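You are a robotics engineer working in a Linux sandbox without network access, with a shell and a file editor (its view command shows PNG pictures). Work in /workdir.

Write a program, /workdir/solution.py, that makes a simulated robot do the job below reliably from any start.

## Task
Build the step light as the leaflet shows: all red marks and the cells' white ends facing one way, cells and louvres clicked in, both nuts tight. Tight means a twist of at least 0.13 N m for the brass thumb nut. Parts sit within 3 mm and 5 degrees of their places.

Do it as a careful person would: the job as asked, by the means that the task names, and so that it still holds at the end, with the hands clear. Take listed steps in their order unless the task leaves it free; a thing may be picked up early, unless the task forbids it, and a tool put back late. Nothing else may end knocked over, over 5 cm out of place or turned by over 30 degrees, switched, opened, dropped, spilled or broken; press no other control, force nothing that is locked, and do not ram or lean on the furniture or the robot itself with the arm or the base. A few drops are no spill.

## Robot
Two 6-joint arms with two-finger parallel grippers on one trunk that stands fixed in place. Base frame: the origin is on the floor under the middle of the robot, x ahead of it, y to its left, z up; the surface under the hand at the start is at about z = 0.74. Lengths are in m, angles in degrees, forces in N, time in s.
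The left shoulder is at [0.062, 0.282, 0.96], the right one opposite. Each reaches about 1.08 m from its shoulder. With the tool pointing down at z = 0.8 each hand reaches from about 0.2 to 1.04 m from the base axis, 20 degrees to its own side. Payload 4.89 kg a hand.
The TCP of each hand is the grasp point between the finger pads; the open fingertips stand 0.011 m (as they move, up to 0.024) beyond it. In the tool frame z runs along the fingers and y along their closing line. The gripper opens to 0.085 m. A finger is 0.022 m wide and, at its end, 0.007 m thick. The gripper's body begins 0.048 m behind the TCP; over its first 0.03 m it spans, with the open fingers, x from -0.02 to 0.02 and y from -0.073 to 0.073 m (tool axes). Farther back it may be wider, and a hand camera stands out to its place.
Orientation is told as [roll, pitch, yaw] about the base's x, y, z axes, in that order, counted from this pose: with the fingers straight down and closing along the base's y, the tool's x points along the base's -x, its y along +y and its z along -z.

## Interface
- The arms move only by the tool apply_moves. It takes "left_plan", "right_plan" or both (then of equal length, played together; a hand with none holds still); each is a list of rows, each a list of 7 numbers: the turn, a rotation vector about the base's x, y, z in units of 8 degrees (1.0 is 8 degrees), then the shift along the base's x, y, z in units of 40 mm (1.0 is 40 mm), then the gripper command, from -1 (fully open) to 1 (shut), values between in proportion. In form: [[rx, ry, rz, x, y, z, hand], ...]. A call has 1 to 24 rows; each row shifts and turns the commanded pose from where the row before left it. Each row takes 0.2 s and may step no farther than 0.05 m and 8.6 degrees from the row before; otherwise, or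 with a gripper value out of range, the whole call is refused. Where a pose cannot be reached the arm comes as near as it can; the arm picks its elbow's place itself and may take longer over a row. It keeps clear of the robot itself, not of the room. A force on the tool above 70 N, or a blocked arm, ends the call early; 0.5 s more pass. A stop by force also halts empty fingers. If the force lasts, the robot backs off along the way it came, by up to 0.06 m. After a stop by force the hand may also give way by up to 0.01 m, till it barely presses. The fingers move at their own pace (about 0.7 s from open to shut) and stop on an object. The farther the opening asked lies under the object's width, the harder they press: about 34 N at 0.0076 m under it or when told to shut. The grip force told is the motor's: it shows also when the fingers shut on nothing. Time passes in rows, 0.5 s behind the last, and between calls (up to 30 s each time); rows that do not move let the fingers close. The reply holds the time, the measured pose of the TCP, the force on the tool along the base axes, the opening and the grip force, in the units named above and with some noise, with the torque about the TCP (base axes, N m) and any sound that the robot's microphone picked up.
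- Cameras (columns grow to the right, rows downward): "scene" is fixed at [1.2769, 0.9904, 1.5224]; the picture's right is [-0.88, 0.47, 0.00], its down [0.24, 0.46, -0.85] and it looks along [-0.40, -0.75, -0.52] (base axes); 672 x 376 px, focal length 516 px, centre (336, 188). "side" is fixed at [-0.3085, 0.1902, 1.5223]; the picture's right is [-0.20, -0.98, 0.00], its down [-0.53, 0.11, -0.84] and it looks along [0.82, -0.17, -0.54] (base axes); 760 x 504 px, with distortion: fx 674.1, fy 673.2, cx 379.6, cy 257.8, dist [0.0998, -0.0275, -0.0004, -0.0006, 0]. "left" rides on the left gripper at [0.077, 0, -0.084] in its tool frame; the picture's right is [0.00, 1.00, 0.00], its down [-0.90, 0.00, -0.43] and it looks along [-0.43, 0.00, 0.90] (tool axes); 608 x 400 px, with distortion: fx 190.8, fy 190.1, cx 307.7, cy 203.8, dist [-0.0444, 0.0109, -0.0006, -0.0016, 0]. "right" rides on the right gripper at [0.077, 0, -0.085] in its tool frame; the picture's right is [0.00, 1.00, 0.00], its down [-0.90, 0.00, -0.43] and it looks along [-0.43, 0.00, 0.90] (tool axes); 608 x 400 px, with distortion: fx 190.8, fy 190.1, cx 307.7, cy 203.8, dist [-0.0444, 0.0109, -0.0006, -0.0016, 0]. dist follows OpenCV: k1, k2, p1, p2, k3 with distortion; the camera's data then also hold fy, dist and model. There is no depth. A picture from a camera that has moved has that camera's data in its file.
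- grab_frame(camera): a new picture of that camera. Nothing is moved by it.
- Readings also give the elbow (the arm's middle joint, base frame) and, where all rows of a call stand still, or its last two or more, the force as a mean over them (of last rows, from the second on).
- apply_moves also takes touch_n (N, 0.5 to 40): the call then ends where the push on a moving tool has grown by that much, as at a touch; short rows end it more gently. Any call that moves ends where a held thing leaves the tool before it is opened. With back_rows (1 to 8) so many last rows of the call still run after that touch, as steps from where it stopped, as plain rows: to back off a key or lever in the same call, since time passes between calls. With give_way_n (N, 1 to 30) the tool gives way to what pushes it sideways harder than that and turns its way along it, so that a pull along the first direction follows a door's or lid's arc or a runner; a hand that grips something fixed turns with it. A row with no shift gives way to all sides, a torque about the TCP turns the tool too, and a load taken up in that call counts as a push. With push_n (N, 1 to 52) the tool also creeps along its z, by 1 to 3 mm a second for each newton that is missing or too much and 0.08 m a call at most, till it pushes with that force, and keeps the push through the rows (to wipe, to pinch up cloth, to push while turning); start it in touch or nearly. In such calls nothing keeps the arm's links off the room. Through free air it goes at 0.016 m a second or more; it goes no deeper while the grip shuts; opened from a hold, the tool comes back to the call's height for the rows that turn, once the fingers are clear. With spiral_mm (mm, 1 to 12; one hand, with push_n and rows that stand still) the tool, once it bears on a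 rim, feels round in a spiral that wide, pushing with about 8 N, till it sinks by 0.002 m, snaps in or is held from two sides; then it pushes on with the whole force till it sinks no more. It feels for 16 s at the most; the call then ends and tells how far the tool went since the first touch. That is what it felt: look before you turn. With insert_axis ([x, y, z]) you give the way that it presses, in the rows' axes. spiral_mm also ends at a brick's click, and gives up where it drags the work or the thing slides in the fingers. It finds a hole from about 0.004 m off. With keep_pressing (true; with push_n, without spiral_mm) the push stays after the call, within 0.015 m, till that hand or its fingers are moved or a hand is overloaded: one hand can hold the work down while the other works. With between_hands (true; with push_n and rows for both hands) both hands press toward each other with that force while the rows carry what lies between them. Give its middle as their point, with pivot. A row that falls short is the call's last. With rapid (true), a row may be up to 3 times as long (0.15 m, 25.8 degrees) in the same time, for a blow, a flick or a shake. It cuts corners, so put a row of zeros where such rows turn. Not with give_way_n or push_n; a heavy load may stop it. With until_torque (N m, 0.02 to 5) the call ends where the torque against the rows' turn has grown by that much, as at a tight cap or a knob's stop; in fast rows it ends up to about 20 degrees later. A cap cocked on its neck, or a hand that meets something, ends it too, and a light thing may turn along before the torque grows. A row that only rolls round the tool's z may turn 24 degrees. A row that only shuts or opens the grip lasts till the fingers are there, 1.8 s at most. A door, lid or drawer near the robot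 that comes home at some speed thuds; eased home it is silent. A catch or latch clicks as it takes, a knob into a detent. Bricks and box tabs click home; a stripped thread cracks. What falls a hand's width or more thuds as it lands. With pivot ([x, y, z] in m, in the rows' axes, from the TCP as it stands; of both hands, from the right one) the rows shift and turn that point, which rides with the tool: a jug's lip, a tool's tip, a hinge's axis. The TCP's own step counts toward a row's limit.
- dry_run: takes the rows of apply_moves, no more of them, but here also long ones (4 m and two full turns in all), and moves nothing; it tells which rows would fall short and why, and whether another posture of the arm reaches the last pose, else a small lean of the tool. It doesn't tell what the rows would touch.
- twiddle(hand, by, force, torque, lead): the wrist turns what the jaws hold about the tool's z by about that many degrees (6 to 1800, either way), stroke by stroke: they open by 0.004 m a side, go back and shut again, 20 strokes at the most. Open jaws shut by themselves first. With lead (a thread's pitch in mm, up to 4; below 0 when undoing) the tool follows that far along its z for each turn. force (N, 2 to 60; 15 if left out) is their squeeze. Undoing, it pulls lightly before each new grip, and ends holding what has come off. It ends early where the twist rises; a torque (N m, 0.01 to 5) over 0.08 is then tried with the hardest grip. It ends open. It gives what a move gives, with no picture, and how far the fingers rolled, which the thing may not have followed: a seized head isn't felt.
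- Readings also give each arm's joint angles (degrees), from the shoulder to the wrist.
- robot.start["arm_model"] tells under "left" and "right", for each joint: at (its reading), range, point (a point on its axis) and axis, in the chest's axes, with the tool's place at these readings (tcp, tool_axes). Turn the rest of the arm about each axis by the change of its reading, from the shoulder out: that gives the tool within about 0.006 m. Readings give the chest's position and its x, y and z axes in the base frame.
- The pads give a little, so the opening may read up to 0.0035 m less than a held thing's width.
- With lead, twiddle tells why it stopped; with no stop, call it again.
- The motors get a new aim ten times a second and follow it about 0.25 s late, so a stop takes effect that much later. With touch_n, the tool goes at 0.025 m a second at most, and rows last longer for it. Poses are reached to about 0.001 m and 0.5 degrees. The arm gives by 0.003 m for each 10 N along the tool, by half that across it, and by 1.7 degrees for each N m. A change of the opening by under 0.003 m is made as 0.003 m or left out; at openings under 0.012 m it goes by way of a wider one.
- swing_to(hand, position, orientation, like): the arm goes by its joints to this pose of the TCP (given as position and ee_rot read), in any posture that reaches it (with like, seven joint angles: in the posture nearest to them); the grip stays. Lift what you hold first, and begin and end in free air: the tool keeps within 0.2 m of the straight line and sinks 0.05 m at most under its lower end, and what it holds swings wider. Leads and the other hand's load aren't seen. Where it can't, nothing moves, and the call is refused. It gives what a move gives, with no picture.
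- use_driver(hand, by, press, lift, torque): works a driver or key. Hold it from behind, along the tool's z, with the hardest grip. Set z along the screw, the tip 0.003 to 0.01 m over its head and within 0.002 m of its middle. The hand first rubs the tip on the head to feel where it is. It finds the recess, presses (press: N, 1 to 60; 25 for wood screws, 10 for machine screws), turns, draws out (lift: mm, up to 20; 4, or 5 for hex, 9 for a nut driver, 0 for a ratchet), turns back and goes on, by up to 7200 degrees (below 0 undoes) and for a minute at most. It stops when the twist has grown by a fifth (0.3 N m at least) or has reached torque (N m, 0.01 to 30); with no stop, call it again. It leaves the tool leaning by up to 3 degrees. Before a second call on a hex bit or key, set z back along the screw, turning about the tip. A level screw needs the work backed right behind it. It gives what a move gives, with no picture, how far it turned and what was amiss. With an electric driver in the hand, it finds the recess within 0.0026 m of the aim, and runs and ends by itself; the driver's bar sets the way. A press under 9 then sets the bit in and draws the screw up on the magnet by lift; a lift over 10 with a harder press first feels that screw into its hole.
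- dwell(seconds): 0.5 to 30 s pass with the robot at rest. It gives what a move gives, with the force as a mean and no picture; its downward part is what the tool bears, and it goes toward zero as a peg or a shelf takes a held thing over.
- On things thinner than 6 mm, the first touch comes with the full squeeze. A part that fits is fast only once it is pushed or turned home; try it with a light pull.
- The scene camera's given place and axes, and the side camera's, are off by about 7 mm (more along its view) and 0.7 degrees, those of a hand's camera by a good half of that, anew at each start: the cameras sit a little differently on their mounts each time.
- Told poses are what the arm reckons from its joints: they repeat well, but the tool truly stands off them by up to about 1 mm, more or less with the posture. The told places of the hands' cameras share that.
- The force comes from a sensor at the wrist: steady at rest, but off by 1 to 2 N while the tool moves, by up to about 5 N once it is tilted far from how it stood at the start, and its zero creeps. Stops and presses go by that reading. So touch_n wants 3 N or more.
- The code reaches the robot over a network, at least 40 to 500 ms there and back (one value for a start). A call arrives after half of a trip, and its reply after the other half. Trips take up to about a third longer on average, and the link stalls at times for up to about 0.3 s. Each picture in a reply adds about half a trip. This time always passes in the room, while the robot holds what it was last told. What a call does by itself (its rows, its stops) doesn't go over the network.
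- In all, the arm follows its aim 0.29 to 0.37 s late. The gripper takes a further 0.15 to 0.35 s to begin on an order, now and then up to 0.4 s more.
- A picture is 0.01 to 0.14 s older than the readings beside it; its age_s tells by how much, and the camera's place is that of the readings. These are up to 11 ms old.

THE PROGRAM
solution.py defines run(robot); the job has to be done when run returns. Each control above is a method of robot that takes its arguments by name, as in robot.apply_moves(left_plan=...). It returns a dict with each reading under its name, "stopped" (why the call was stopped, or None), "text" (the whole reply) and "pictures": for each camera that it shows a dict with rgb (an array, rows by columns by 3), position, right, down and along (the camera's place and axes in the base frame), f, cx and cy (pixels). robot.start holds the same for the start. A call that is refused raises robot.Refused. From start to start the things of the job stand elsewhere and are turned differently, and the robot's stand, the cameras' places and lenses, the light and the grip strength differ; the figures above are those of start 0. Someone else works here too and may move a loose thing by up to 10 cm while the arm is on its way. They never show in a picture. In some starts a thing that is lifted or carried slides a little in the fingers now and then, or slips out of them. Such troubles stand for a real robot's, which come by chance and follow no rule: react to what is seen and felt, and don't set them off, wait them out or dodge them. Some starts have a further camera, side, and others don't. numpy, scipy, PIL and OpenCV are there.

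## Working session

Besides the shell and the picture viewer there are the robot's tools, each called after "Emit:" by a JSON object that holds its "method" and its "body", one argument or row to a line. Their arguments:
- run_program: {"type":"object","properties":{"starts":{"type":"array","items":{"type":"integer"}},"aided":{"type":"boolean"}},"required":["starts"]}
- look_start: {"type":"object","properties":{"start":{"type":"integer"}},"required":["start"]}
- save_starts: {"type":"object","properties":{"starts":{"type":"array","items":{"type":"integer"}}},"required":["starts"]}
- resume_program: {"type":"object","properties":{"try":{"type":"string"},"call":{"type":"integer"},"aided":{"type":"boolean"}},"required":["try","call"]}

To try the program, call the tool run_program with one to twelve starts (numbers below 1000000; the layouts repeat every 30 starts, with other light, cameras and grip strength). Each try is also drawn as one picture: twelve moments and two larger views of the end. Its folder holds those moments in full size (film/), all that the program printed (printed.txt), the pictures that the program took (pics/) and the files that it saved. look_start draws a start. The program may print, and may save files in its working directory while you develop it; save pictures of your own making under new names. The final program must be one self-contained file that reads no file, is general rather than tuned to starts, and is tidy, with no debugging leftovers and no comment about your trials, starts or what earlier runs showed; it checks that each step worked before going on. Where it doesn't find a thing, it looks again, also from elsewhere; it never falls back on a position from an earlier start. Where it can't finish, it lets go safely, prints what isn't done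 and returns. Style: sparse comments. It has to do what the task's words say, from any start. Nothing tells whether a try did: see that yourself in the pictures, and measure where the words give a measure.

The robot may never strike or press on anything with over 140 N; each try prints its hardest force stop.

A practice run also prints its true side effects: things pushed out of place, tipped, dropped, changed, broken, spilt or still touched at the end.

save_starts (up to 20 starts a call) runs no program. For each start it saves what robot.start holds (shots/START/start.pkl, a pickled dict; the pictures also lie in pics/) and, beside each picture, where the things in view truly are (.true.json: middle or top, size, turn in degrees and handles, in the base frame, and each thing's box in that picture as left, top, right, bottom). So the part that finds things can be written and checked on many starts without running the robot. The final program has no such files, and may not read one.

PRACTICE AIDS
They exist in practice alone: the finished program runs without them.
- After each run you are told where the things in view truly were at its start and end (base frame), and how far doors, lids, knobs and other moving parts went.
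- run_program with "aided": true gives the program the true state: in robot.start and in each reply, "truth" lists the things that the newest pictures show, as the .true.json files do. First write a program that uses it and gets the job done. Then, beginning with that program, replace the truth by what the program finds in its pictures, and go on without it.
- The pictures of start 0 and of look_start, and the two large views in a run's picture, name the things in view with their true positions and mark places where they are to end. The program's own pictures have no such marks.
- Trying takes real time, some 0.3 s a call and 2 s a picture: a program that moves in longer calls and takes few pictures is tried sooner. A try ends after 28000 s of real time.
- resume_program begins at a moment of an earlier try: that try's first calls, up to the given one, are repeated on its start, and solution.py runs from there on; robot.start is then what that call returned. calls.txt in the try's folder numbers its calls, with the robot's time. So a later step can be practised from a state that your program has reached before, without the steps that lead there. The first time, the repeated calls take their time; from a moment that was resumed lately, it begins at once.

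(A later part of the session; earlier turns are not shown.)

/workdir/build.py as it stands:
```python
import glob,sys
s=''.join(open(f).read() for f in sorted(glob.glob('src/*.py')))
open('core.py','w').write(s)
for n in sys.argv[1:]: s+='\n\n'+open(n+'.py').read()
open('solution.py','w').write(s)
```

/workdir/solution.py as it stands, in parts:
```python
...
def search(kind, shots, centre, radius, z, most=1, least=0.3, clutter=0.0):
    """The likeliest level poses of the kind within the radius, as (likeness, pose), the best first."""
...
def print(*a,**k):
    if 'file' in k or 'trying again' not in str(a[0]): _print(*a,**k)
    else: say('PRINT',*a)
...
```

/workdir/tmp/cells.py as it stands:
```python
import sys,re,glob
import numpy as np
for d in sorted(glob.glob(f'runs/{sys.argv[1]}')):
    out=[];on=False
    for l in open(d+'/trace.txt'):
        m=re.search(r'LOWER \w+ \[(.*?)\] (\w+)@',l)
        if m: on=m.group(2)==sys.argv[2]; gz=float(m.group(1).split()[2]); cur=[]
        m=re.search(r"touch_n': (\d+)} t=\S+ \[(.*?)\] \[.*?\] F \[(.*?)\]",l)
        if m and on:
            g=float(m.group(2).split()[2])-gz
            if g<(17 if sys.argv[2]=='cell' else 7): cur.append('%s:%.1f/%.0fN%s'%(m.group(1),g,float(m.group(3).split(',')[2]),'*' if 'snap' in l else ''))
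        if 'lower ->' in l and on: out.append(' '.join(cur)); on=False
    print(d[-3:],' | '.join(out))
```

```bash
cd /workdir && diff -r tmp/src_025 src; cat xf.py; cat devlog.py | head -80
```

```text
diff -r tmp/src_025/40_parts.py src/40_parts.py
163c163
<         return [T @ pose(yaw=yaw) for yaw in range(0, 360, self.period or 30)]
---
>         return [T @ pose(yaw=yaw) for yaw in range(0, 360, self.period or 15)]
206c206
<            nut_edges, [Grip(22, 2.5, 4)], period=0)
---
>            nut_edges, [Grip(22, 2.5, 4, yaws=(0,)), Grip(22, 2.5, 4, shifts=(-6, 6), yaws=(0,))], period=0)
diff -r tmp/src_025/50_see.py src/50_see.py
189c189,191
<     if (flat and abs(middle - z) < 1.2) or (abs(heights - z).max() < 7 and level.support > fit.support - 0.06):
---
>     propped = not Relief(solids, 0).clear(apply(level.pose, lattice(kind.boxes[0], 8) + [0, 0, 0.7]))
>     as_good = level.support > fit.support - (0.06 if propped else 0.18)
>     if (flat and abs(middle - z) < 1.2) or (abs(heights - z).max() < 7 and as_good):
diff -r tmp/src_025/80_job.py src/80_job.py
127a128
>             thing.lost = kind is not kind.part and not kind.long
409a411
>         clicked = lambda: slot.clicks and hand.clicks > clicks
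417c419
<         if slot.kind in (LOUVRE, NUT) and searching and gap() > slot.inside:
---
>         if slot.kind in (LOUVRE, NUT) and searching and gap() > slot.inside and not clicked():
421c423
<         if not -2 < gap() < slot.inside:
---
>         if not (clicked() or -2 < gap() < slot.inside):
424,427c426,429
<             if hand.clicks == clicks or gap() > 1.5:
<                 hand.ease()
<                 hand.feel(down(hand.at, -0.3 * force), force, 3)
<         home = not slot.clicks or gap() < 2.5
---
>             hand.ease()
>             hand.feel(down(hand.at, min(0, gap()) - 0.3 * force), force, 3)
>             if clicked():
>                 break
429c431
<         if slot.clicks and not (home and hand.clicks > clicks):
---
>         if slot.clicks and not clicked():
run=spied(run)
import pickle,types,traceback,time as _time
np.set_printoptions(suppress=True,linewidth=250,precision=2)
def brief(T): return np.round(np.r_[T[:3,3],yaw_of(T),lean_and_yaw(T)[0][:2]],2)
SPY=[None]
def say(*a):
    if SPY[0]: SPY[0].say(*a)
class Spy:
    """Development proxy: logs calls and keeps pictures."""
    def __init__(s,robot):
        s.r=robot; s.start=robot.start; s.Refused=robot.Refused; s.n=0; s.f=open('trace.txt','w'); s.shots=[]; s.truth=robot.start.get('truth'); s.inject=None; SPY[0]=s
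    def say(s,*a):
        print(f'[{s.n}]',*a,file=s.f,flush=True)
    def __getattr__(s,name):
        def call(**k):
            s.n+=1
            cut=None
            if s.inject is not None and name=='apply_moves':
                key='left_plan' if 'left_plan' in k else 'right_plan'; cut,g=s.inject; s.inject=None
                k[key]=[r[:6]+[g if i>=cut else r[6]] for i,r in enumerate(k[key][:cut+3])]
                s.say('INJECT at row',cut)
            r=getattr(s.r,name)(**k)
            if cut is not None: r=dict(r,stopped='injected',text=r['text']+'\nleft the tool (injected)')
            if r.get('truth') is not None: s.truth=r['truth']
            if name!='grab_frame':
                h=k.get('hand') or ('left' if 'left_plan' in k else 'right')
                o={a:b for a,b in k.items() if not a.endswith('plan')}
                rows=len(k.get(h+'_plan',[]))
                extra=[l[:260] for l in r['text'].split('\n') if l.strip() and not l.startswith(('clock','left_','right_','chest','left joints','right joints','stops so far'))]
                g=lambda key:r.get(h+'_'+key)
                s.say('   ',name[:5],h[0],rows,o or '',f"t={r.get('clock')}",np.round(1000*np.array(g('position')),1),g('ee_rot'),'F',g('mean force') or g('ft_force'),'M',g('torque'),'w',round(1000*g('gripper_width'),1),g('gripper_force'),' | '.join(extra).replace('the force on the tool changed by as much as was asked; the commanded pose now lies on the row','TOUCH').split("TOUCH's")[0])
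            else: s.say('    frame',k['camera'],'#',len(s.shots))
            return r
        return call
def look(self):
    r=self.robot.grab_frame(camera=self.name)['pictures'][self.name]
    load=self.load and (self.load.kind.name+tag(self.load.kind),self.load.in_hand.copy())
    pic=dict(r); pic['rgb']=cv2.imencode('.jpg',r['rgb'],[cv2.IMWRITE_JPEG_QUALITY,97,cv2.IMWRITE_JPEG_SAMPLING_FACTOR,cv2.IMWRITE_JPEG_SAMPLING_FACTOR_444])[1]
    self.robot.shots.append(dict(hand=self.name,pic=pic,opening=self.opening,mount=self.mount,fix=self.lens_fix.copy(),load=load,call=self.robot.n,aim=self.aim.copy(),at=self.at.copy(),truth=self.robot.truth))
    s=Shot(r,self); s.index=len(self.robot.shots)-1
    return s
Hand.look=look
FITS=[]; QUIET=[]
_fit=Fit.__init__
def fit_init(self,kind,guess,shots,spread,solids=(),sweep=None):
    _fit(self,kind,guess,shots,spread,solids,sweep)
    ids=[getattr(s,'index',None) for s in shots]
    FITS.append(dict(kind=kind.name+tag(kind),guess=guess,shots=ids,spread=spread,solids=list(solids),sweep=sweep,pose=self.pose,support=self.support))
    if spread[0]!=4.0 and not QUIET: say('  fit',len(FITS)-1,kind.name+tag(kind),ids,brief(self.pose),'d',untwist(inv(guess)@self.pose),'sup %.2f n %d'%(self.support,self.count),'err',self.error[[0,1,5]])
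Fit.__init__=fit_init
def tag(k): return '' if k is k.part else '*%d'%(k.part.aspects.index(k) if k in k.part.aspects else 9)
_print=print
def print(*a,**k):
    if 'file' in k or 'trying again' not in str(a[0]): _print(*a,**k)
    else: say('PRINT',*a)
def _show(a):
    if isinstance(a,Hand): return a.name
    if isinstance(a,Thing): return a.kind.name+tag(a.kind)+str(brief(a.pose))
    if isinstance(a,Slot): return f'{a.kind.name}@{a.pose[0,3]:.0f}'
    if isinstance(a,Kind): return a.name
    if isinstance(a,Way): return f'{a.hand.name} cost {a.cost:.1f} hold {brief(a.hold)}'
    if isinstance(a,np.ndarray) and a.shape==(4,4): return str(brief(a))
    if isinstance(a,list): return ' '.join(_show(b) for b in a if isinstance(b,Thing))
    return '' if callable(a) else str(a)[:40]
def _wrap(name):
    f=getattr(Builder,name)
    def g(self,*a,**k):
        say(name.upper(),*map(_show,a),k or "")
        if name=='find_again': QUIET.append(1)
        try: r=f(self,*a,**k)
        except Trouble as t:
            say('TROUBLE in',name,t); raise
        except Exception:
            say(traceback.format_exc()); raise
        finally: QUIET.clear()
        if name=='lower': say(' lower ->',r,untwist(inv(a[1])@a[0].at))
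        elif name=='find_again': say(' found',_show(a[0]))
        elif name=='tune': say(' tuned',a[0].calibrated,untwist(a[0].lens_fix),*map(_show,a[1]))
        elif r is not None: say(' ',name,'->',_show(r))
        return r
    setattr(Builder,name,g)
```

```bash
cd /workdir && timeout 560 python3 mock.py 13 14 15 16 17 18 19 20 21 22 23 24 2>&1 | cut -c1-200; python3 build.py devlog xf; tail -3 solution.py
```

```text
13 ok 259c 91p 992s cpu3 lr Lcel Lcel Lcel Lboa Lref^20/-16 [slide lens 84 True] Llen^20 Lcov Llou Llou^5 [relay louvre 81 True] Llou Llou^15 [relay louvre 59 True] Llou Rlou [relay louvre 73 True] Ll
14 ok 244c 89p 975s cpu3 lr Lcel Lcel Lcel Lboa [slide reflector 24 True] Lref^20/-32 [slide lens 120 True] Llen^10 Lcov Llou Llou Llou Rlou [relay louvre 62 True] Llou Lnut Lnut
15 ok 234c 87p 946s cpu3 lr Rcel Rcel Rcel Lboa^5 [slide reflector 72 True] Lref^5 [slide lens 144 True] Llen^5 Rcov Rlou Rlou Rlou Rlou Rnut Lnut
16 ok 229c 86p 919s cpu2 lr Rcel Rcel Rcel Lboa Lref [slide lens 84 True] Llen Lcov Llou Rlou Rlou Rlou^15 [relay louvre 64 True] Rlou Rnut Rnut
17 ok 224c 85p 900s cpu2 lr Rcel Rcel Rcel Lboa Lref Llen Rcov Rlou Rlou Rlou RlouX [relay louvre 49 True] Rlou Rnut Rnut
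18 ok 213c 83p 872s cpu1 lr Rcel Rcel Rcel Lboa Lref Llen^20/32 Rcov Rlou Rlou Rlou Rlou Lnut Lnut
19 ok 227c 85p 917s cpu2 lr Rcel Rcel Rcel Lboa Lref [slide lens 36 True] Llen Rcov Rlou Rlou Rlou Rlou Rnut Lnut
20 ok 235c 87p 954s cpu2 lr Rcel Rcel Rcel Lboa Lref^5 [slide lens 84 True] Llen Rcov^15/26 Rlou Rlou Rlou RlouX [relay louvre 49 True] Llou Rnut Rnut
21 ok 223c 84p 886s cpu2 lr Lcel Lcel Lcel Lboa Lref Llen Lcov^35/23 [relay cover 115 True] Lcov Llou Llou Llou Llou Lnut Lnut
22 ok 229c 84p 936s cpu2 lr Rcel Rcel Rcel Lboa Lref^15 [slide lens 48 True] Llen^20 Lcov Llou Llou Llou Rlou Rnut Rnut
23 ok 213c 83p 873s cpu1 lr Rcel Rcel Rcel Lboa Lref^5 Llen^20/16 Rcov Rlou Rlou Rlou Rlou Lnut Lnut
24 ok 252c 89p 995s cpu2 lr Rcel Lcel Lcel Lboa Lref [slide lens 60 True] Llen Lcov Llou Rlou Rlou [relay louvre 53 True] Llou LlouX^30 [relay louvre 130 True] Llou Lnut Rnut


run=spied(run)
```

Emit:
{"method": "run_program", "body": {
  "starts": [126,127,128,129,130,131,132,133,134,135]
}}

```text
start 126: the program ran to its end; ended at 1154 s after 440 calls; force stops 0; side effects: none; picture: runs/027_start126/film.png
truly, at the start (base frame, m): step light housing middle [0.855, 0.009, 0.769], turned -23.0 degrees; green lamp board middle [0.904, 0.324, 0.751], turned -166.0 degrees; white reflector middle [0.921, 0.255, 0.755], turned -166.0 degrees; blue lens middle [0.939, 0.185, 0.753], turned -166.0 degrees; step light cover middle [0.611, 0.056, 0.757], turned -133.0 degrees; green cell middle [0.686, -0.132, 0.753], turned -159.0 degrees; green cell middle [0.702, -0.171, 0.753], turned -159.0 degrees; green cell middle [0.717, -0.21, 0.753], turned -159.0 degrees; brass thumb nut middle [0.58, -0.076, 0.746], turned -67.0 degrees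; brass thumb nut middle [0.64, -0.041, 0.746], turned -24.0 degrees; black louvre middle [0.81, -0.097, 0.745], turned -134.0 degrees; black louvre middle [0.562, -0.265, 0.745], turned 49.0 degrees; black louvre middle [0.446, -0.084, 0.745], turned -37.0 degrees; black louvre middle [0.647, -0.252, 0.745], turned -138.0 degrees; cell rest middle [0.701, -0.17, 0.746], turned -159.0 degrees
truly, at the end (base frame, m): step light housing middle [0.749, 0.179, 0.769], turned -53.0 degrees; green lamp board middle [0.749, 0.178, 0.765], turned 127.0 degrees; white reflector middle [0.749, 0.178, 0.772], turned 127.0 degrees; blue lens middle [0.748, 0.179, 0.78], turned 127.0 degrees; step light cover middle [0.748, 0.179, 0.775], turned -53.0 degrees; green cell middle [0.749, 0.179, 0.755], turned -53.0 degrees; green cell middle [0.714, 0.224, 0.755], turned -53.0 degrees; green cell middle [0.783, 0.133, 0.755], turned -53.0 degrees; brass thumb nut middle [0.81, 0.098, 0.794], turned -108.0 degrees; brass thumb nut middle [0.688, 0.259, 0.794], turned -57.0 degrees; black louvre middle [0.781, 0.136, 0.793], turned -52.0 degrees; black louvre middle [0.737, 0.193, 0.793], turned -53.0 degrees; black louvre middle [0.715, 0.222, 0.793], turned -53.0 degrees; black louvre middle [0.759, 0.165, 0.793], turned -52.0 degrees
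The step light is built.

start 127: the program ran to its end; ended at 1072 s after 400 calls; force stops 0; side effects: none; picture: runs/027_start127/film.png
truly, at the start (base frame, m): step light housing middle [0.733, 0.181, 0.769], turned -133.0 degrees; green lamp board middle [0.919, 0.239, 0.751], turned -133.0 degrees; white reflector middle [0.971, 0.19, 0.755], turned -133.0 degrees; blue lens middle [1.023, 0.141, 0.753], turned -133.0 degrees; step light cover middle [0.89, -0.088, 0.757], turned -141.0 degrees; green cell middle [0.601, -0.061, 0.753], turned -120.0 degrees; green cell middle [0.638, -0.082, 0.753], turned -120.0 degrees; green cell middle [0.674, -0.103, 0.753], turned -120.0 degrees; brass thumb nut middle [0.771, -0.032, 0.746], turned 52.0 degrees; brass thumb nut middle [0.768, -0.222, 0.746], turned -47.0 degrees; black louvre middle [0.586, -0.228, 0.745], turned -136.0 degrees; black louvre middle [0.515, -0.108, 0.745], turned 6.0 degrees; black louvre middle [0.714, -0.269, 0.745], turned 117.0 degrees; black louvre middle [0.56, 0.017, 0.745], turned -103.0 degrees; cell rest middle [0.637, -0.082, 0.746], turned -120.0 degrees
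truly, at the end (base frame, m): step light housing middle [0.734, 0.182, 0.769], turned -133.0 degrees; green lamp board middle [0.733, 0.182, 0.765], turned -133.0 degrees; white reflector middle [0.734, 0.181, 0.772], turned -133.0 degrees; blue lens middle [0.734, 0.181, 0.78], turned -133.0 degrees; step light cover middle [0.734, 0.181, 0.775], turned -133.0 degrees; green cell middle [0.772, 0.223, 0.755], turned -134.0 degrees; green cell middle [0.734, 0.182, 0.755], turned -133.0 degrees; green cell middle [0.695, 0.14, 0.755], turned -133.0 degrees; brass thumb nut middle [0.802, 0.256, 0.794], turned -69.0 degrees; brass thumb nut middle [0.665, 0.108, 0.794], turned -167.0 degrees; black louvre middle [0.746, 0.194, 0.793], turned -133.0 degrees; black louvre middle [0.771, 0.22, 0.793], turned -133.0 degrees; black louvre middle [0.697, 0.141, 0.793], turned -133.0 degrees; black louvre middle [0.721, 0.168, 0.793], turned -133.0 degrees
The step light is built.

start 128: the program ran to its end; ended at 990 s after 348 calls; force stops 0; side effects: none; picture: runs/027_start128/film.png
truly, at the start (base frame, m): step light housing middle [0.67, 0.101, 0.769], turned -175.0 degrees; green lamp board middle [0.863, 0.358, 0.751], turned -136.0 degrees; white reflector middle [0.913, 0.306, 0.755], turned -136.0 degrees; blue lens middle [0.963, 0.254, 0.753], turned -136.0 degrees; step light cover middle [0.863, -0.029, 0.757], turned -157.0 degrees; green cell middle [0.627, -0.072, 0.753], turned -139.0 degrees; green cell middle [0.655, -0.104, 0.753], turned -139.0 degrees; green cell middle [0.682, -0.135, 0.753], turned -139.0 degrees; brass thumb nut middle [0.624, -0.355, 0.746], turned -32.0 degrees; brass thumb nut middle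 [0.526, -0.223, 0.746], turned -49.0 degrees; black louvre middle [0.5, 0.072, 0.745], turned -138.0 degrees; black louvre middle [0.654, -0.233, 0.745], turned -97.0 degrees; black louvre middle [0.79, -0.191, 0.745], turned -131.0 degrees; black louvre middle [0.421, -0.074, 0.745], turned -59.0 degrees; cell rest middle [0.654, -0.103, 0.746], turned -139.0 degrees; step light leaflet middle [1.022, -0.232, 0.873], turned -124.0 degrees
truly, at the end (base frame, m): step light housing middle [0.669, 0.102, 0.769], turned -175.0 degrees; green lamp board middle [0.668, 0.101, 0.765], turned -175.0 degrees; white reflector middle [0.669, 0.101, 0.772], turned -175.0 degrees; blue lens middle [0.668, 0.101, 0.78], turned -175.0 degrees; step light cover middle [0.668, 0.102, 0.775], turned -175.0 degrees; green cell middle [0.725, 0.106, 0.755], turned -175.0 degrees; green cell middle [0.669, 0.102, 0.755], turned -175.0 degrees; green cell middle [0.612, 0.097, 0.755], turned -176.0 degrees; brass thumb nut middle [0.769, 0.11, 0.794], turned 139.0 degrees; brass thumb nut middle [0.568, 0.093, 0.794], turned 119.0 degrees; black louvre middle [0.722, 0.107, 0.793], turned -175.0 degrees; black louvre middle [0.65, 0.101, 0.793], turned -175.0 degrees; black louvre middle [0.686, 0.104, 0.793], turned -175.0 degrees; black louvre middle [0.614, 0.098, 0.793], turned -175.0 degrees
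The step light is built.

start 129: the program ran to its end; ended at 1080 s after 374 calls; force stops 0; side effects: none; picture: runs/027_start129/film.png
truly, at the start (base frame, m): step light housing middle [0.693, 0.179, 0.769], turned -61.0 degrees; green lamp board middle [0.888, 0.379, 0.751], turned -110.0 degrees; white reflector middle [0.955, 0.354, 0.755], turned -110.0 degrees; blue lens middle [1.023, 0.33, 0.753], turned -110.0 degrees; step light cover middle [0.797, -0.007, 0.757], turned -137.0 degrees; green cell middle [0.58, -0.012, 0.753], turned -137.0 degrees; green cell middle [0.609, -0.043, 0.753], turned -137.0 degrees; green cell middle [0.638, -0.073, 0.753], turned -137.0 degrees; brass thumb nut middle [0.593, 0.136, 0.746], turned -129.0 degrees; brass thumb nut middle [0.607, -0.273, 0.746], turned -21.0 degrees; black louvre middle [0.574, -0.204, 0.745], turned -155.0 degrees; black louvre middle [0.708, -0.17, 0.745], turned -82.0 degrees; black louvre middle [0.416, 0.11, 0.745], turned 5.0 degrees; black louvre middle [0.443, -0.036, 0.745], turned 138.0 degrees; cell rest middle [0.608, -0.042, 0.746], turned -137.0 degrees
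truly, at the end (base frame, m): step light housing middle [0.692, 0.179, 0.769], turned -60.0 degrees; white reflector middle [0.692, 0.179, 0.772], turned 120.0 degrees; blue lens middle [0.692, 0.179, 0.78], turned 119.0 degrees; step light cover middle [0.692, 0.18, 0.775], turned -60.0 degrees; green cell middle [0.664, 0.229, 0.755], turned -61.0 degrees; green cell middle [0.692, 0.179, 0.755], turned -60.0 degrees; green cell middle [0.72, 0.13, 0.755], turned -61.0 degrees; brass thumb nut middle [0.643, 0.267, 0.794], turned 172.0 degrees; brass thumb nut middle [0.742, 0.091, 0.794], turned -59.0 degrees; black louvre middle [0.718, 0.133, 0.793], turned -60.0 degrees; black louvre middle [0.701, 0.164, 0.793], turned -60.0 degrees; black louvre middle [0.683, 0.195, 0.793], turned -60.0 degrees; black louvre middle [0.665, 0.227, 0.793], turned -61.0 degrees
The step light is built.

start 130: the program ran to its end; ended at 1120 s after 415 calls; force stops 0; side effects: none; picture: runs/027_start130/film.png
truly, at the start (base frame, m): step light housing middle [0.761, 0.251, 0.769], turned -147.0 degrees; green lamp board middle [0.916, 0.109, 0.751], turned -101.0 degrees; white reflector middle [0.986, 0.095, 0.755], turned -101.0 degrees; blue lens middle [1.057, 0.081, 0.753], turned -101.0 degrees; step light cover middle [0.709, 0.051, 0.757], turned 139.0 degrees; green cell middle [0.66, -0.035, 0.753], turned -159.0 degrees; green cell middle [0.675, -0.074, 0.753], turned -159.0 degrees; green cell middle [0.69, -0.114, 0.753], turned -159.0 degrees; brass thumb nut middle [0.435, -0.159, 0.746], turned 164.0 degrees; brass thumb nut middle [0.839, -0.147, 0.746], turned -166.0 degrees; black louvre middle [0.834, -0.064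, 0.745], turned 44.0 degrees; black louvre middle [0.576, -0.274, 0.745], turned 64.0 degrees; black louvre middle [0.639, -0.235, 0.745], turned 144.0 degrees; black louvre middle [0.463, 0.052, 0.745], turned -2.0 degrees; cell rest middle [0.675, -0.073, 0.746], turned -159.0 degrees; step light leaflet middle [0.934, -0.279, 0.873], turned -135.0 degrees
truly, at the end (base frame, m): step light housing middle [0.761, 0.251, 0.769], turned -148.0 degrees; green lamp board middle [0.761, 0.251, 0.765], turned -148.0 degrees; white reflector middle [0.761, 0.251, 0.772], turned -148.0 degrees; blue lens middle [0.761, 0.251, 0.78], turned -148.0 degrees; step light cover middle [0.76, 0.251, 0.775], turned -148.0 degrees; green cell middle [0.761, 0.251, 0.755], turned -148.0 degrees; green cell middle [0.809, 0.282, 0.755], turned -148.0 degrees; green cell middle [0.712, 0.221, 0.755], turned -148.0 degrees; brass thumb nut middle [0.846, 0.305, 0.794], turned 47.0 degrees; brass thumb nut middle [0.675, 0.197, 0.794], turned 42.0 degrees; black louvre middle [0.714, 0.223, 0.793], turned -148.0 degrees; black louvre middle [0.744, 0.242, 0.793], turned -148.0 degrees; black louvre middle [0.805, 0.28, 0.793], turned -148.0 degrees; black louvre middle [0.775, 0.261, 0.793], turned -147.0 degrees
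The step light is built.

start 131: the program ran to its end; ended at 1028 s after 360 calls; force stops 0; side effects: none; picture: runs/027_start131/film.png
truly, at the start (base frame, m): step light housing middle [0.635, 0.204, 0.769], turned -77.0 degrees; green lamp board middle [0.965, 0.375, 0.751], turned -173.0 degrees; white reflector middle [0.974, 0.303, 0.755], turned -173.0 degrees; blue lens middle [0.983, 0.232, 0.753], turned -173.0 degrees; step light cover middle [0.836, 0.045, 0.757], turned 54.0 degrees; green cell middle [0.623, -0.019, 0.753], turned -125.0 degrees; green cell middle [0.658, -0.044, 0.753], turned -125.0 degrees; green cell middle [0.692, -0.068, 0.753], turned -125.0 degrees; brass thumb nut middle [0.552, -0.072, 0.746], turned 27.0 degrees; brass thumb nut middle [0.483, 0.143, 0.746], turned -49.0 degrees; black louvre middle [0.591, -0.201, 0.745], turned 18.0 degrees; black louvre middle [0.7, -0.317, 0.745], turned -76.0 degrees; black louvre middle [0.723, -0.21, 0.745], turned 68.0 degrees; black louvre middle [0.764, -0.108, 0.745], turned 11.0 degrees; cell rest middle [0.657, -0.043, 0.746], turned -125.0 degrees; parts rest middle [0.974, 0.303, 0.745], turned -173.0 degrees
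truly, at the end (base frame, m): step light housing middle [0.636, 0.205, 0.769], turned -77.0 degrees; green lamp board middle [0.636, 0.205, 0.765], turned 103.0 degrees; white reflector middle [0.635, 0.205, 0.772], turned 103.0 degrees; blue lens middle [0.635, 0.204, 0.78], turned 103.0 degrees; step light cover middle [0.635, 0.204, 0.775], turned -77.0 degrees; green cell middle [0.636, 0.205, 0.755], turned -77.0 degrees; green cell middle [0.623, 0.26, 0.755], turned -77.0 degrees; green cell middle [0.649, 0.149, 0.755], turned -77.0 degrees; brass thumb nut middle [0.659, 0.106, 0.794], turned -34.0 degrees; brass thumb nut middle [0.613, 0.303, 0.794], turned -124.0 degrees; black louvre middle [0.631, 0.221, 0.793], turned -78.0 degrees; black louvre middle [0.647, 0.151, 0.793], turned -77.0 degrees; black louvre middle [0.639, 0.186, 0.793], turned -77.0 degrees; black louvre middle [0.623, 0.256, 0.793], turned -77.0 degrees
The step light is built.

start 132: the program ran to its end; ended at 908 s after 347 calls; force stops 0; side effects: none; picture: runs/027_start132/film.png
truly, at the start (base frame, m): step light housing middle [0.683, -0.07, 0.769], turned 133.0 degrees; green lamp board middle [0.911, -0.265, 0.751], turned -160.0 degrees; white reflector middle [0.936, -0.333, 0.755], turned -160.0 degrees; blue lens middle [0.961, -0.4, 0.753], turned -160.0 degrees; step light cover middle [0.68, -0.295, 0.757], turned -180.0 degrees; green cell middle [0.481, -0.251, 0.753], turned 179.0 degrees; green cell middle [0.48, -0.293, 0.753], turned 179.0 degrees; green cell middle [0.479, -0.335, 0.753], turned 179.0 degrees; brass thumb nut middle [0.744, -0.204, 0.746], turned 169.0 degrees; brass thumb nut middle [0.642, -0.384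, 0.746], turned 118.0 degrees; black louvre middle [0.404, -0.036, 0.745], turned 114.0 degrees; black louvre middle [0.367, -0.396, 0.745], turned 48.0 degrees; black louvre middle [0.388, -0.19, 0.745], turned 9.0 degrees; black louvre middle [0.518, -0.016, 0.745], turned -161.0 degrees; step light leaflet middle [0.604, -0.563, 0.873], turned 174.0 degrees; cell rest middle [0.48, -0.292, 0.746], turned 179.0 degrees
truly, at the end (base frame, m): step light housing middle [0.684, -0.072, 0.769], turned 133.0 degrees; green lamp board middle [0.684, -0.071, 0.765], turned 133.0 degrees; white reflector middle [0.684, -0.071, 0.772], turned 133.0 degrees; blue lens middle [0.685, -0.072, 0.78], turned 133.0 degrees; step light cover middle [0.686, -0.072, 0.775], turned 133.0 degrees; green cell middle [0.684, -0.071, 0.755], turned 133.0 degrees; green cell middle [0.723, -0.113, 0.755], turned 133.0 degrees; green cell middle [0.645, -0.03, 0.755], turned 133.0 degrees; brass thumb nut middle [0.615, 0.002, 0.794], turned -138.0 degrees; brass thumb nut middle [0.754, -0.145, 0.794], turned -108.0 degrees; black louvre middle [0.673, -0.058, 0.793], turned 133.0 degrees; black louvre middle [0.649, -0.032, 0.794], turned 134.0 degrees; black louvre middle [0.722, -0.111, 0.793], turned 133.0 degrees; black louvre middle [0.698, -0.085, 0.793], turned 133.0 degrees; step light leaflet middle [0.604, -0.563, 0.873], turned 174.0 degrees; cell rest middle [0.48, -0.293, 0.746], turned 179.0 degrees
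The step light is built.

start 133: the program ran to its end; ended at 1119 s after 447 calls; force stops 0; side effects: none; picture: runs/027_start133/film.png
truly, at the start (base frame, m): step light housing middle [0.734, 0.251, 0.769], turned 4.0 degrees; green lamp board middle [0.952, 0.37, 0.751], turned -128.0 degrees; white reflector middle [1.009, 0.326, 0.755], turned -128.0 degrees; blue lens middle [1.066, 0.282, 0.753], turned -128.0 degrees; step light cover middle [0.824, 0.131, 0.757], turned -132.0 degrees; green cell middle [0.618, 0.09, 0.753], turned -140.0 degrees; green cell middle [0.645, 0.058, 0.753], turned -140.0 degrees; green cell middle [0.672, 0.025, 0.753], turned -140.0 degrees; brass thumb nut middle [0.632, -0.041, 0.746], turned -126.0 degrees; brass thumb nut middle [0.577, 0.142, 0.746], turned -30.0 degrees; black louvre middle [0.927, 0.112, 0.745], turned -27.0 degrees; black louvre middle [0.934, 0.025, 0.745], turned -59.0 degrees; black louvre middle [0.558, -0.112, 0.745], turned -85.0 degrees; black louvre middle [0.807, -0.195, 0.745], turned -39.0 degrees; cell rest middle [0.645, 0.058, 0.746], turned -140.0 degrees
truly, at the end (base frame, m): step light housing middle [0.734, 0.251, 0.769], turned 4.0 degrees; green lamp board middle [0.734, 0.251, 0.765], turned -176.0 degrees; white reflector middle [0.734, 0.251, 0.772], turned -176.0 degrees; blue lens middle [0.733, 0.251, 0.78], turned -176.0 degrees; step light cover middle [0.733, 0.25, 0.775], turned 4.0 degrees; green cell middle [0.79, 0.255, 0.755], turned 4.0 degrees; green cell middle [0.734, 0.251, 0.755], turned 4.0 degrees; green cell middle [0.677, 0.247, 0.755], turned 4.0 degrees; brass thumb nut middle [0.834, 0.258, 0.794], turned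 -113.0 degrees; brass thumb nut middle [0.633, 0.244, 0.794], turned -29.0 degrees; black louvre middle [0.715, 0.249, 0.793], turned 4.0 degrees; black louvre middle [0.751, 0.252, 0.793], turned 4.0 degrees; black louvre middle [0.679, 0.247, 0.793], turned 4.0 degrees; black louvre middle [0.787, 0.254, 0.793], turned 4.0 degrees
The step light is built.

start 134: the program ran to its end; ended at 1037 s after 390 calls; force stops 0; side effects: none; picture: runs/027_start134/film.png
truly, at the start (base frame, m): step light housing middle [0.761, 0.191, 0.769], turned -37.0 degrees; green lamp board middle [0.948, 0.3, 0.751], turned -120.0 degrees; white reflector middle [1.01, 0.263, 0.755], turned -120.0 degrees; blue lens middle [1.072, 0.227, 0.753], turned -120.0 degrees; step light cover middle [0.873, 0.042, 0.757], turned -128.0 degrees; green cell middle [0.645, 0.012, 0.753], turned -129.0 degrees; green cell middle [0.678, -0.015, 0.753], turned -129.0 degrees; green cell middle [0.711, -0.041, 0.753], turned -129.0 degrees; brass thumb nut middle [0.524, -0.107, 0.746], turned -120.0 degrees; brass thumb nut middle [0.706, -0.11, 0.746], turned 69.0 degrees; black louvre middle [0.766, -0.141, 0.745], turned 97.0 degrees; black louvre middle [0.668, 0.129, 0.745], turned 121.0 degrees; black louvre middle [0.713, -0.224, 0.745], turned 24.0 degrees; black louvre middle [0.59, -0.058, 0.745], turned 137.0 degrees; cell rest middle [0.677, -0.014, 0.746], turned -129.0 degrees; parts rest middle [1.01, 0.263, 0.745], turned -120.0 degrees
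truly, at the end (base frame, m): step light housing middle [0.76, 0.194, 0.769], turned -36.0 degrees; green lamp board middle [0.76, 0.194, 0.765], turned 143.0 degrees; white reflector middle [0.761, 0.194, 0.772], turned 144.0 degrees; blue lens middle [0.76, 0.194, 0.78], turned 144.0 degrees; step light cover middle [0.759, 0.194, 0.775], turned -36.0 degrees; green cell middle [0.806, 0.16, 0.755], turned -36.0 degrees; green cell middle [0.76, 0.194, 0.755], turned -36.0 degrees; green cell middle [0.714, 0.228, 0.755], turned -36.0 degrees; brass thumb nut middle [0.841, 0.134, 0.794], turned -128.0 degrees; brass thumb nut middle [0.679, 0.254, 0.794], turned 48.0 degrees; black louvre middle [0.774, 0.184, 0.793], turned -36.0 degrees; black louvre middle [0.745, 0.205, 0.793], turned -36.0 degrees; black louvre middle [0.803, 0.163, 0.793], turned -36.0 degrees; black louvre middle [0.716, 0.226, 0.793], turned -36.0 degrees
The step light is built.

start 135: the program ran to its end; ended at 1035 s after 391 calls; force stops 0; side effects: none; picture: runs/027_start135/film.png
truly, at the start (base frame, m): step light housing middle [0.7, 0.116, 0.769], turned 61.0 degrees; green lamp board middle [0.926, 0.149, 0.751], turned -121.0 degrees; white reflector middle [0.988, 0.111, 0.755], turned -121.0 degrees; blue lens middle [1.049, 0.074, 0.753], turned -121.0 degrees; step light cover middle [0.845, -0.051, 0.757], turned -37.0 degrees; green cell middle [0.683, -0.142, 0.753], turned -134.0 degrees; green cell middle [0.713, -0.171, 0.753], turned -134.0 degrees; green cell middle [0.743, -0.201, 0.753], turned -134.0 degrees; brass thumb nut middle [0.635, -0.119, 0.746], turned -64.0 degrees; brass thumb nut middle [0.665, -0.249,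 0.746], turned 45.0 degrees; black louvre middle [0.704, -0.306, 0.745], turned -118.0 degrees; black louvre middle [0.626, -0.214, 0.745], turned 133.0 degrees; black louvre middle [0.835, -0.159, 0.745], turned 57.0 degrees; black louvre middle [0.563, -0.018, 0.745], turned 19.0 degrees; cell rest middle [0.712, -0.171, 0.746], turned -134.0 degrees
truly, at the end (base frame, m): step light housing middle [0.699, 0.116, 0.769], turned 61.0 degrees; green lamp board middle [0.699, 0.117, 0.765], turned -119.0 degrees; white reflector middle [0.699, 0.116, 0.772], turned -119.0 degrees; blue lens middle [0.699, 0.116, 0.78], turned -119.0 degrees; step light cover middle [0.698, 0.116, 0.775], turned 61.0 degrees; green cell middle [0.671, 0.066, 0.755], turned 61.0 degrees; green cell middle [0.726, 0.166, 0.756], turned 61.0 degrees; green cell middle [0.699, 0.116, 0.755], turned 61.0 degrees; brass thumb nut middle [0.748, 0.204, 0.794], turned 9.0 degrees; brass thumb nut middle [0.649, 0.028, 0.794], turned 92.0 degrees; black louvre middle [0.724, 0.163, 0.793], turned 61.0 degrees; black louvre middle [0.671, 0.069, 0.793], turned 61.0 degrees; black louvre middle [0.706, 0.131, 0.793], turned 61.0 degrees; black louvre middle [0.689, 0.1, 0.793], turned 62.0 degrees
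The step light is built.
```

```bash
cd /workdir && cp -r src tmp/src_027 && python3 stats.py 027 900; for s in 126 127 128 129 130 131 132 133 134 135; do echo -n "$s snaps "; grep -c "heard:.*snap" runs/027_start$s/trace.txt; done
```

```text
027_start126 t=1154.0 The step light is built. | relay cel <87:cell has slipped out of fingers> cel relay cel boa ref len cov loux2 lou!3 lou relay lou!3 lou nut!9 nutx2
027_start127 t=1071.6 The step light is built. | celx3 boa ref slide len cov lou!4 loux3 <297:louvre is no longer under hand> lou nut relay nut
027_start128 t=990.2 The step light is built. | celx3 boa ref len cov loux4 nutx2
027_start129 t=1079.8 The step light is built. | celx3 boa ref slide len cov lou!4 lou lou!3 loux3 nutx2
027_start130 t=1119.6 The step light is built. | celx3 boa slide ref slide len cov lou!4 lou lou!4 loux2 relay lou nut relay nut
027_start131 t=1027.5 The step light is built. | celx3 boa ref len cov lou lou!5 loux3 nutx2
027_start132 t=907.6 The step light is built. | celx3 boa ref len cov loux2 <235:louvre has slipped out of fingers> loux2 nutx2
027_start133 t=1119.1 The step light is built. | celx3 boa ref slide len <191:cover has slipped out of fingers> cov lou relay lou relay <304:louvre has slid in fingers> <322:louvre has slid in fingers> lou relay lou nutx2
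027_start134 t=1036.9 The step light is built. | celx3 boa slide ref slide len cov lou!4 loux3 relay lou nutx2
027_start135 t=1035.1 The step light is built. | celx3 boa slide ref slide len <205:cover is no longer under hand> cov loux4 nutx2
126 snaps 7
127 snaps 7
128 snaps 7
129 snaps 7
130 snaps 7
131 snaps 7
132 snaps 7
133 snaps 7
134 snaps 7
135 snaps 7
```

```bash
cd /workdir && python3 tmp/cells.py 'runs/027_*' cell 2>&1 | cut -c1-220 | head -50; cat tr.sh
```

```text
#!/bin/bash
# tr.sh RUN from to [grep -v pattern] [width]
awk -v a=$2 -v b=$3 -F'[][]' '$2>=a && $2<=b' runs/$1/trace.txt | grep -v "${4:-NOTHING}" | sed 's/  */ /g' | cut -c1-${5:-210}
```

```bash
cd /workdir && grep -n "LOWER\|lower ->\|snap" runs/027_start135/trace.txt | sed 's/  */ /g' | cut -c1-230 | head -40
```

```text
88:[53] LOWER right [ 672.8 66.53 774.5 -118.93 0.08 -0.04] cell@-57 {'searching': False}
97:[61] apply r 4 {'touch_n': 20} t=122.7 [673.2 66.2 774.4] [0.0, 0.3, -118.7] F [-3.3, -2.0, 7.0] M [-0.01, -0.02, 0.03] w 14.0 24.7 heard: snap
99:[62] lower -> True [ 0.1 0.51 -0.1 -0.1 0.21 0.23]
126:[77] LOWER right [700.17 115.77 774.2 61.05 0.08 -0.05] cell@0 {'searching': False}
133:[83] apply r 14 {'touch_n': 8} t=164.9 [700.3 116.2 775.5] [-0.4, 0.3, 61.1] F [-0.2, -0.9, -4.4] M [0.11, -0.1, 0.04] w 14.0 21.8 heard: snap | stopped in row 14 (right hand): 
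137:[86] lower -> True [ 0.91 -0.34 0.3 -0.4 0.29 0.05]
165:[102] LOWER right [727.65 165.15 774.8 61. -0.09 0.05] cell@57 {'searching': False}
174:[110] apply r 8 {'touch_n': 20} t=217.6 [728.2 165.6 774.8] [-0.2, -0.3, 60.9] F [-1.9, -1.2, 9.8] M [0.27, -0.08, 0.04] w 14.0 22.4 heard: snap
176:[111] lower -> True [ 0.57 -0.31 0.01 -0.2 -0.41 -0.1 ]
204:[127] LOWER left [699.75 114.55 782.72 61.03 0.48 -0.27] board@0 {'searching': False}
213:[134] lower -> True [ 0.71 -0.58 -0.33 0.1 0.25 -0.03]
255:[158] LOWER left [698.98 113.68 787.6 60.89 4.39 -2.43] reflector@0 {'searching': False}
264:[165] lower -> True [ 0.77 0.02 0.83 0.18 -0.18 -0.09]
308:[189] LOWER left [699.53 114.65 799.75 60.98 4.23 -2.35] lens@0 {'searching': False}
316:[195] lower -> True [-0.04 -0.22 0.06 -0.02 0.14 -0.18]
376:[224] LOWER left [699.72 115.17 790.99 61.09 -0.14 0.12] cover@0 {'searching': False}
384:[230] lower -> True [-0.79 0.04 0.3 -0.24 -0.08 0.21]
414:[245] LOWER left [ 673.29 67.97 810.4 -119.07 -0. 0. ] louvre@-54 {'searching': False}
423:[253] apply l 5 {'touch_n': 32} t=495.7 [673.5 67.6 810.2] [0.1, -0.1, -119.0] F [-5.6, 2.9, 20.4] M [0.01, 0.16, 0.02] w 54.1 27.8 heard: snap
425:[254] lower -> True [ 0.22 0.37 -0.1 0.1 -0.09 0.07]
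451:[268] LOWER left [690.71 98.65 810.58 61.42 -0.18 0.1 ] louvre@-18 {'searching': False}
462:[278] apply l 5 {'touch_n': 32} t=538.5 [691.2 98.9 810.3] [-0.2, 0.0, 61.6] F [-2.1, 1.8, 19.3] M [0.04, 0.2, 0.01] w 54.1 25.1 heard: snap
464:[279] lower -> True [ 0.24 0.49 -0.28 -0.2 -0.2 0.08]
491:[294] LOWER right [707.92 130.85 810.28 60.87 -0.18 0.1 ] louvre@18 {'searching': False}
495:[297] apply r 8 {'touch_n': 8} t=573.8 [708.4 131.3 810.2] [0.2, 0.1, 61.0] F [1.8, 0.7, 0.0] M [0.06, 0.03, -0.01] w 54.1 25.4 heard: snap | stopped in row 8 (right hand): 
499:[300] lower -> True [ 0.49 -0.16 -0.08 0.19 -0.2 0.13]
527:[316] LOWER right [725.04 162.02 810.28 61.2 -0. 0. ] louvre@54 {'searching': False}
537:[325] apply r 5 {'touch_n': 32} t=623.9 [725.9 162.8 809.9] [-0.1, -0.2, 61.0] F [0.4, -0.6, 18.0] M [0.05, 0.03, 0.03] w 54.1 24.9 heard: snap
539:[326] lower -> True [ 1.1 -0.38 -0.28 -0. -0.11 -0.2 ]
565:[340] LOWER right [649.79 26.55 814.51 60.82 0.08 -0.04] nut@-101 {'searching': False}
574:[347] lower -> True [ 0.16 -0.16 5.69 -0.2 -0.01 -0.12]
612:[371] LOWER left [748.25 202.29 814.58 60.13 0.08 -0.04] nut@101 {'searching': False}
621:[378] lower -> True [ 0.28 0.55 5.62 -0.2 -0.01 0.17]
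```

```bash
cd /workdir && grep -n "LOWER\|lower ->\|snap\|TROUBLE" runs/027_start132/trace.txt | sed 's/  */ /g' | cut -c1-230 | tail -32
```

```text
96:[59] lower -> True [ 0.18 0.41 0.3 0. 0.2 -0.04]
122:[73] LOWER right [683.3 -70.28 774.3 -46.67 0.07 0.07] cell@0 {'searching': False}
128:[78] apply r 5 {'touch_n': 20} t=148.6 [683.5 -70.2 774.1] [0.0, 0.0, -46.7] F [-3.1, -1.6, 11.4] M [-0.05, 0.07, 0.03] w 13.9 30.5 heard: snap
130:[79] lower -> True [ 0.08 0.21 -0.2 -0.1 0. 0.07]
156:[93] LOWER right [643.95 -28.65 774.7 -46.73 -0. -0. ] cell@57 {'searching': False}
162:[98] apply r 4 {'touch_n': 20} t=182.6 [644.4 -28.9 774.3] [0.1, 0.0, -46.8] F [-1.8, -1.2, 5.9] M [-0.02, 0.15, 0.02] w 13.9 29.7 heard: snap
164:[99] lower -> True [ 0.28 -0.2 0.1 0.4 -0.5 -0.17]
190:[113] LOWER right [683.22 -70.1 782.79 -46.7 -0.58 -0.54] board@0 {'searching': False}
198:[119] lower -> True [-0.59 0.39 0.42 0.01 -0.11 -0. ]
227:[134] LOWER right [683.58 -70.21 786.5 -46.63 -0.12 -0.13] reflector@0 {'searching': False}
234:[139] lower -> True [-0.35 0.08 1. -0.11 -0.12 -0.07]
265:[154] LOWER right [683.71 -70.72 798.24 -46.29 -0.33 -0.31] lens@0 {'searching': False}
271:[158] lower -> True [-0.58 -0.29 0.46 0.01 0.25 0.09]
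302:[173] LOWER right [683.55 -70.6 791.6 -46.61 -0.39 -0.42] cover@0 {'searching': False}
309:[178] lower -> True [-0.25 0.31 -0.1 -0.04 0.07 0.11]
339:[193] LOWER right [ 720.46 -109.8 810.99 133.48 0.15 0.14] louvre@-54 {'searching': False}
345:[198] apply r 8 {'touch_n': 8} t=358.7 [ 720.4 -109.4 813.3] [0.1, -0.2, 133.3] F [0.0, 0.5, -1.7] M [-0.14, -0.09, 0.03] w 54.0 41.2 heard: snap | stopped in row 8 (right hand): 
349:[201] lower -> True [ 0.27 -0.45 -0.29 0.1 -0.09 -0.18]
375:[215] LOWER right [696.02 -83.61 810.19 -46.37 -0.22 -0.21] louvre@-18 {'searching': False}
384:[223] apply r 5 {'touch_n': 32} t=399.1 [696.4 -83.8 810. ] [0.0, -0.4, -46.6] F [-2.2, -1.0, 18.7] M [-0.11, 0.31, 0.03] w 54.0 33.5 heard: snap
386:[224] lower -> True [ 0.4 0.15 -0.19 -0. -0.1 -0.23]
405:[235] TROUBLE in fill the louvre has slipped out of the fingers
443:[253] LOWER right [671.73 -57.99 809.89 -46.22 -0.36 -0.35] louvre@18 {'searching': False}
452:[261] apply r 4 {'touch_n': 20} t=465.0 [671.7 -57.6 810.6] [-0.1, -0.5, -46.3] F [0.5, 0.1, 2.0] M [-0.01, 0.07, 0.03] w 54.0 34.9 heard: snap | stopped in row 4 (right hand): 
454:[262] lower -> True [-0.3 0.24 0.71 -0.1 0. -0.08]
480:[276] LOWER right [646.37 -31.45 810.18 134.02 0. -0. ] louvre@54 {'searching': False}
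486:[281] apply r 8 {'touch_n': 8} t=499.1 [645.8 -31.3 812.2] [0.2, -0.1, 134.1] F [0.5, 0.1, -1.6] M [0.1, 0.1, -0.02] w 54.0 33.7 heard: snap | stopped in row 8 (right hand): 
490:[284] lower -> True [-0.11 -1.05 -0.48 0.2 0. -0.12]
517:[299] LOWER right [ 752.95 -143.51 814.78 133.14 0. 0. ] nut@-101 {'searching': False}
526:[306] lower -> True [ 1.09 0.56 5.52 -0. 0.3 -0.24]
563:[329] LOWER right [615.2 2.32 815.09 133.17 -0. 0. ] nut@101 {'searching': False}
570:[334] lower -> True [0.68 0.18 5.81 0.1 0. 0.23]
```

View /workdir/runs/027_start132/film.png

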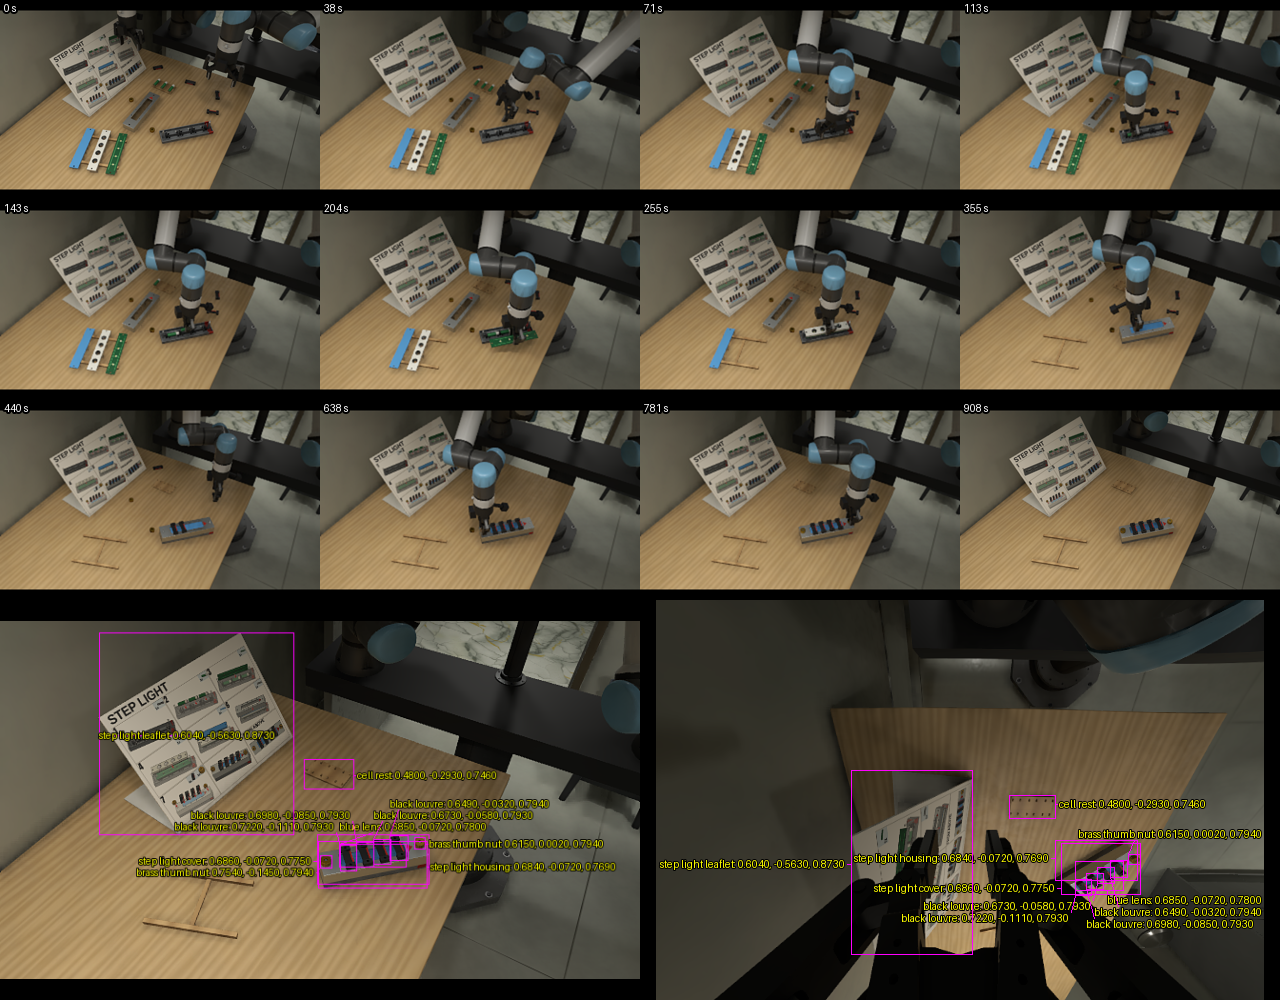

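```bash
cd /workdir && python3 build.py && wc solution.py && (python3 -m pyflakes solution.py 2>&1 | head; python3 - <<'E'
import ast,re
src=open('solution.py').read(); t=ast.parse(src)
names=[n.name for n in ast.walk(t) if isinstance(n,(ast.FunctionDef,ast.ClassDef))]
consts=[x.id for n in t.body if isinstance(n,ast.Assign) for tt in n.targets for x in ast.walk(tt) if isinstance(x,ast.Name)]
for n in sorted(set(names+consts)):
    c=len(re.findall(r'\b'+n+r'\b',src))
    if c<2 and not n.startswith('__'): print('unused',n)
print('longest line',max(map(len,src.split('\n'))))
print([l for l in src.split('\n') if '#' in l])
print([l.strip() for l in src.split('\n') if re.search(r'open\(|pickle|truth|print\(',l)])
E
)
```

```text
 1764 10845 87288 solution.py
python3.13: No module named pyflakes
unused run
longest line 142
['# Colour mixes that rise across an edge, going out of the named material.', "# The leaflet's frame lies in the middle of its foot, with y towards where it leans.", '    # Moving about', '    # Finding things', '    # Taking and putting down', '    # Building']
['print(f"{trouble}; trying again" if attempt < 13 else trouble)', 'print(f"Stopped: {trouble}")', 'print("Not done: " + ", ".join(missing) if missing else "The step light is built.")']
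```

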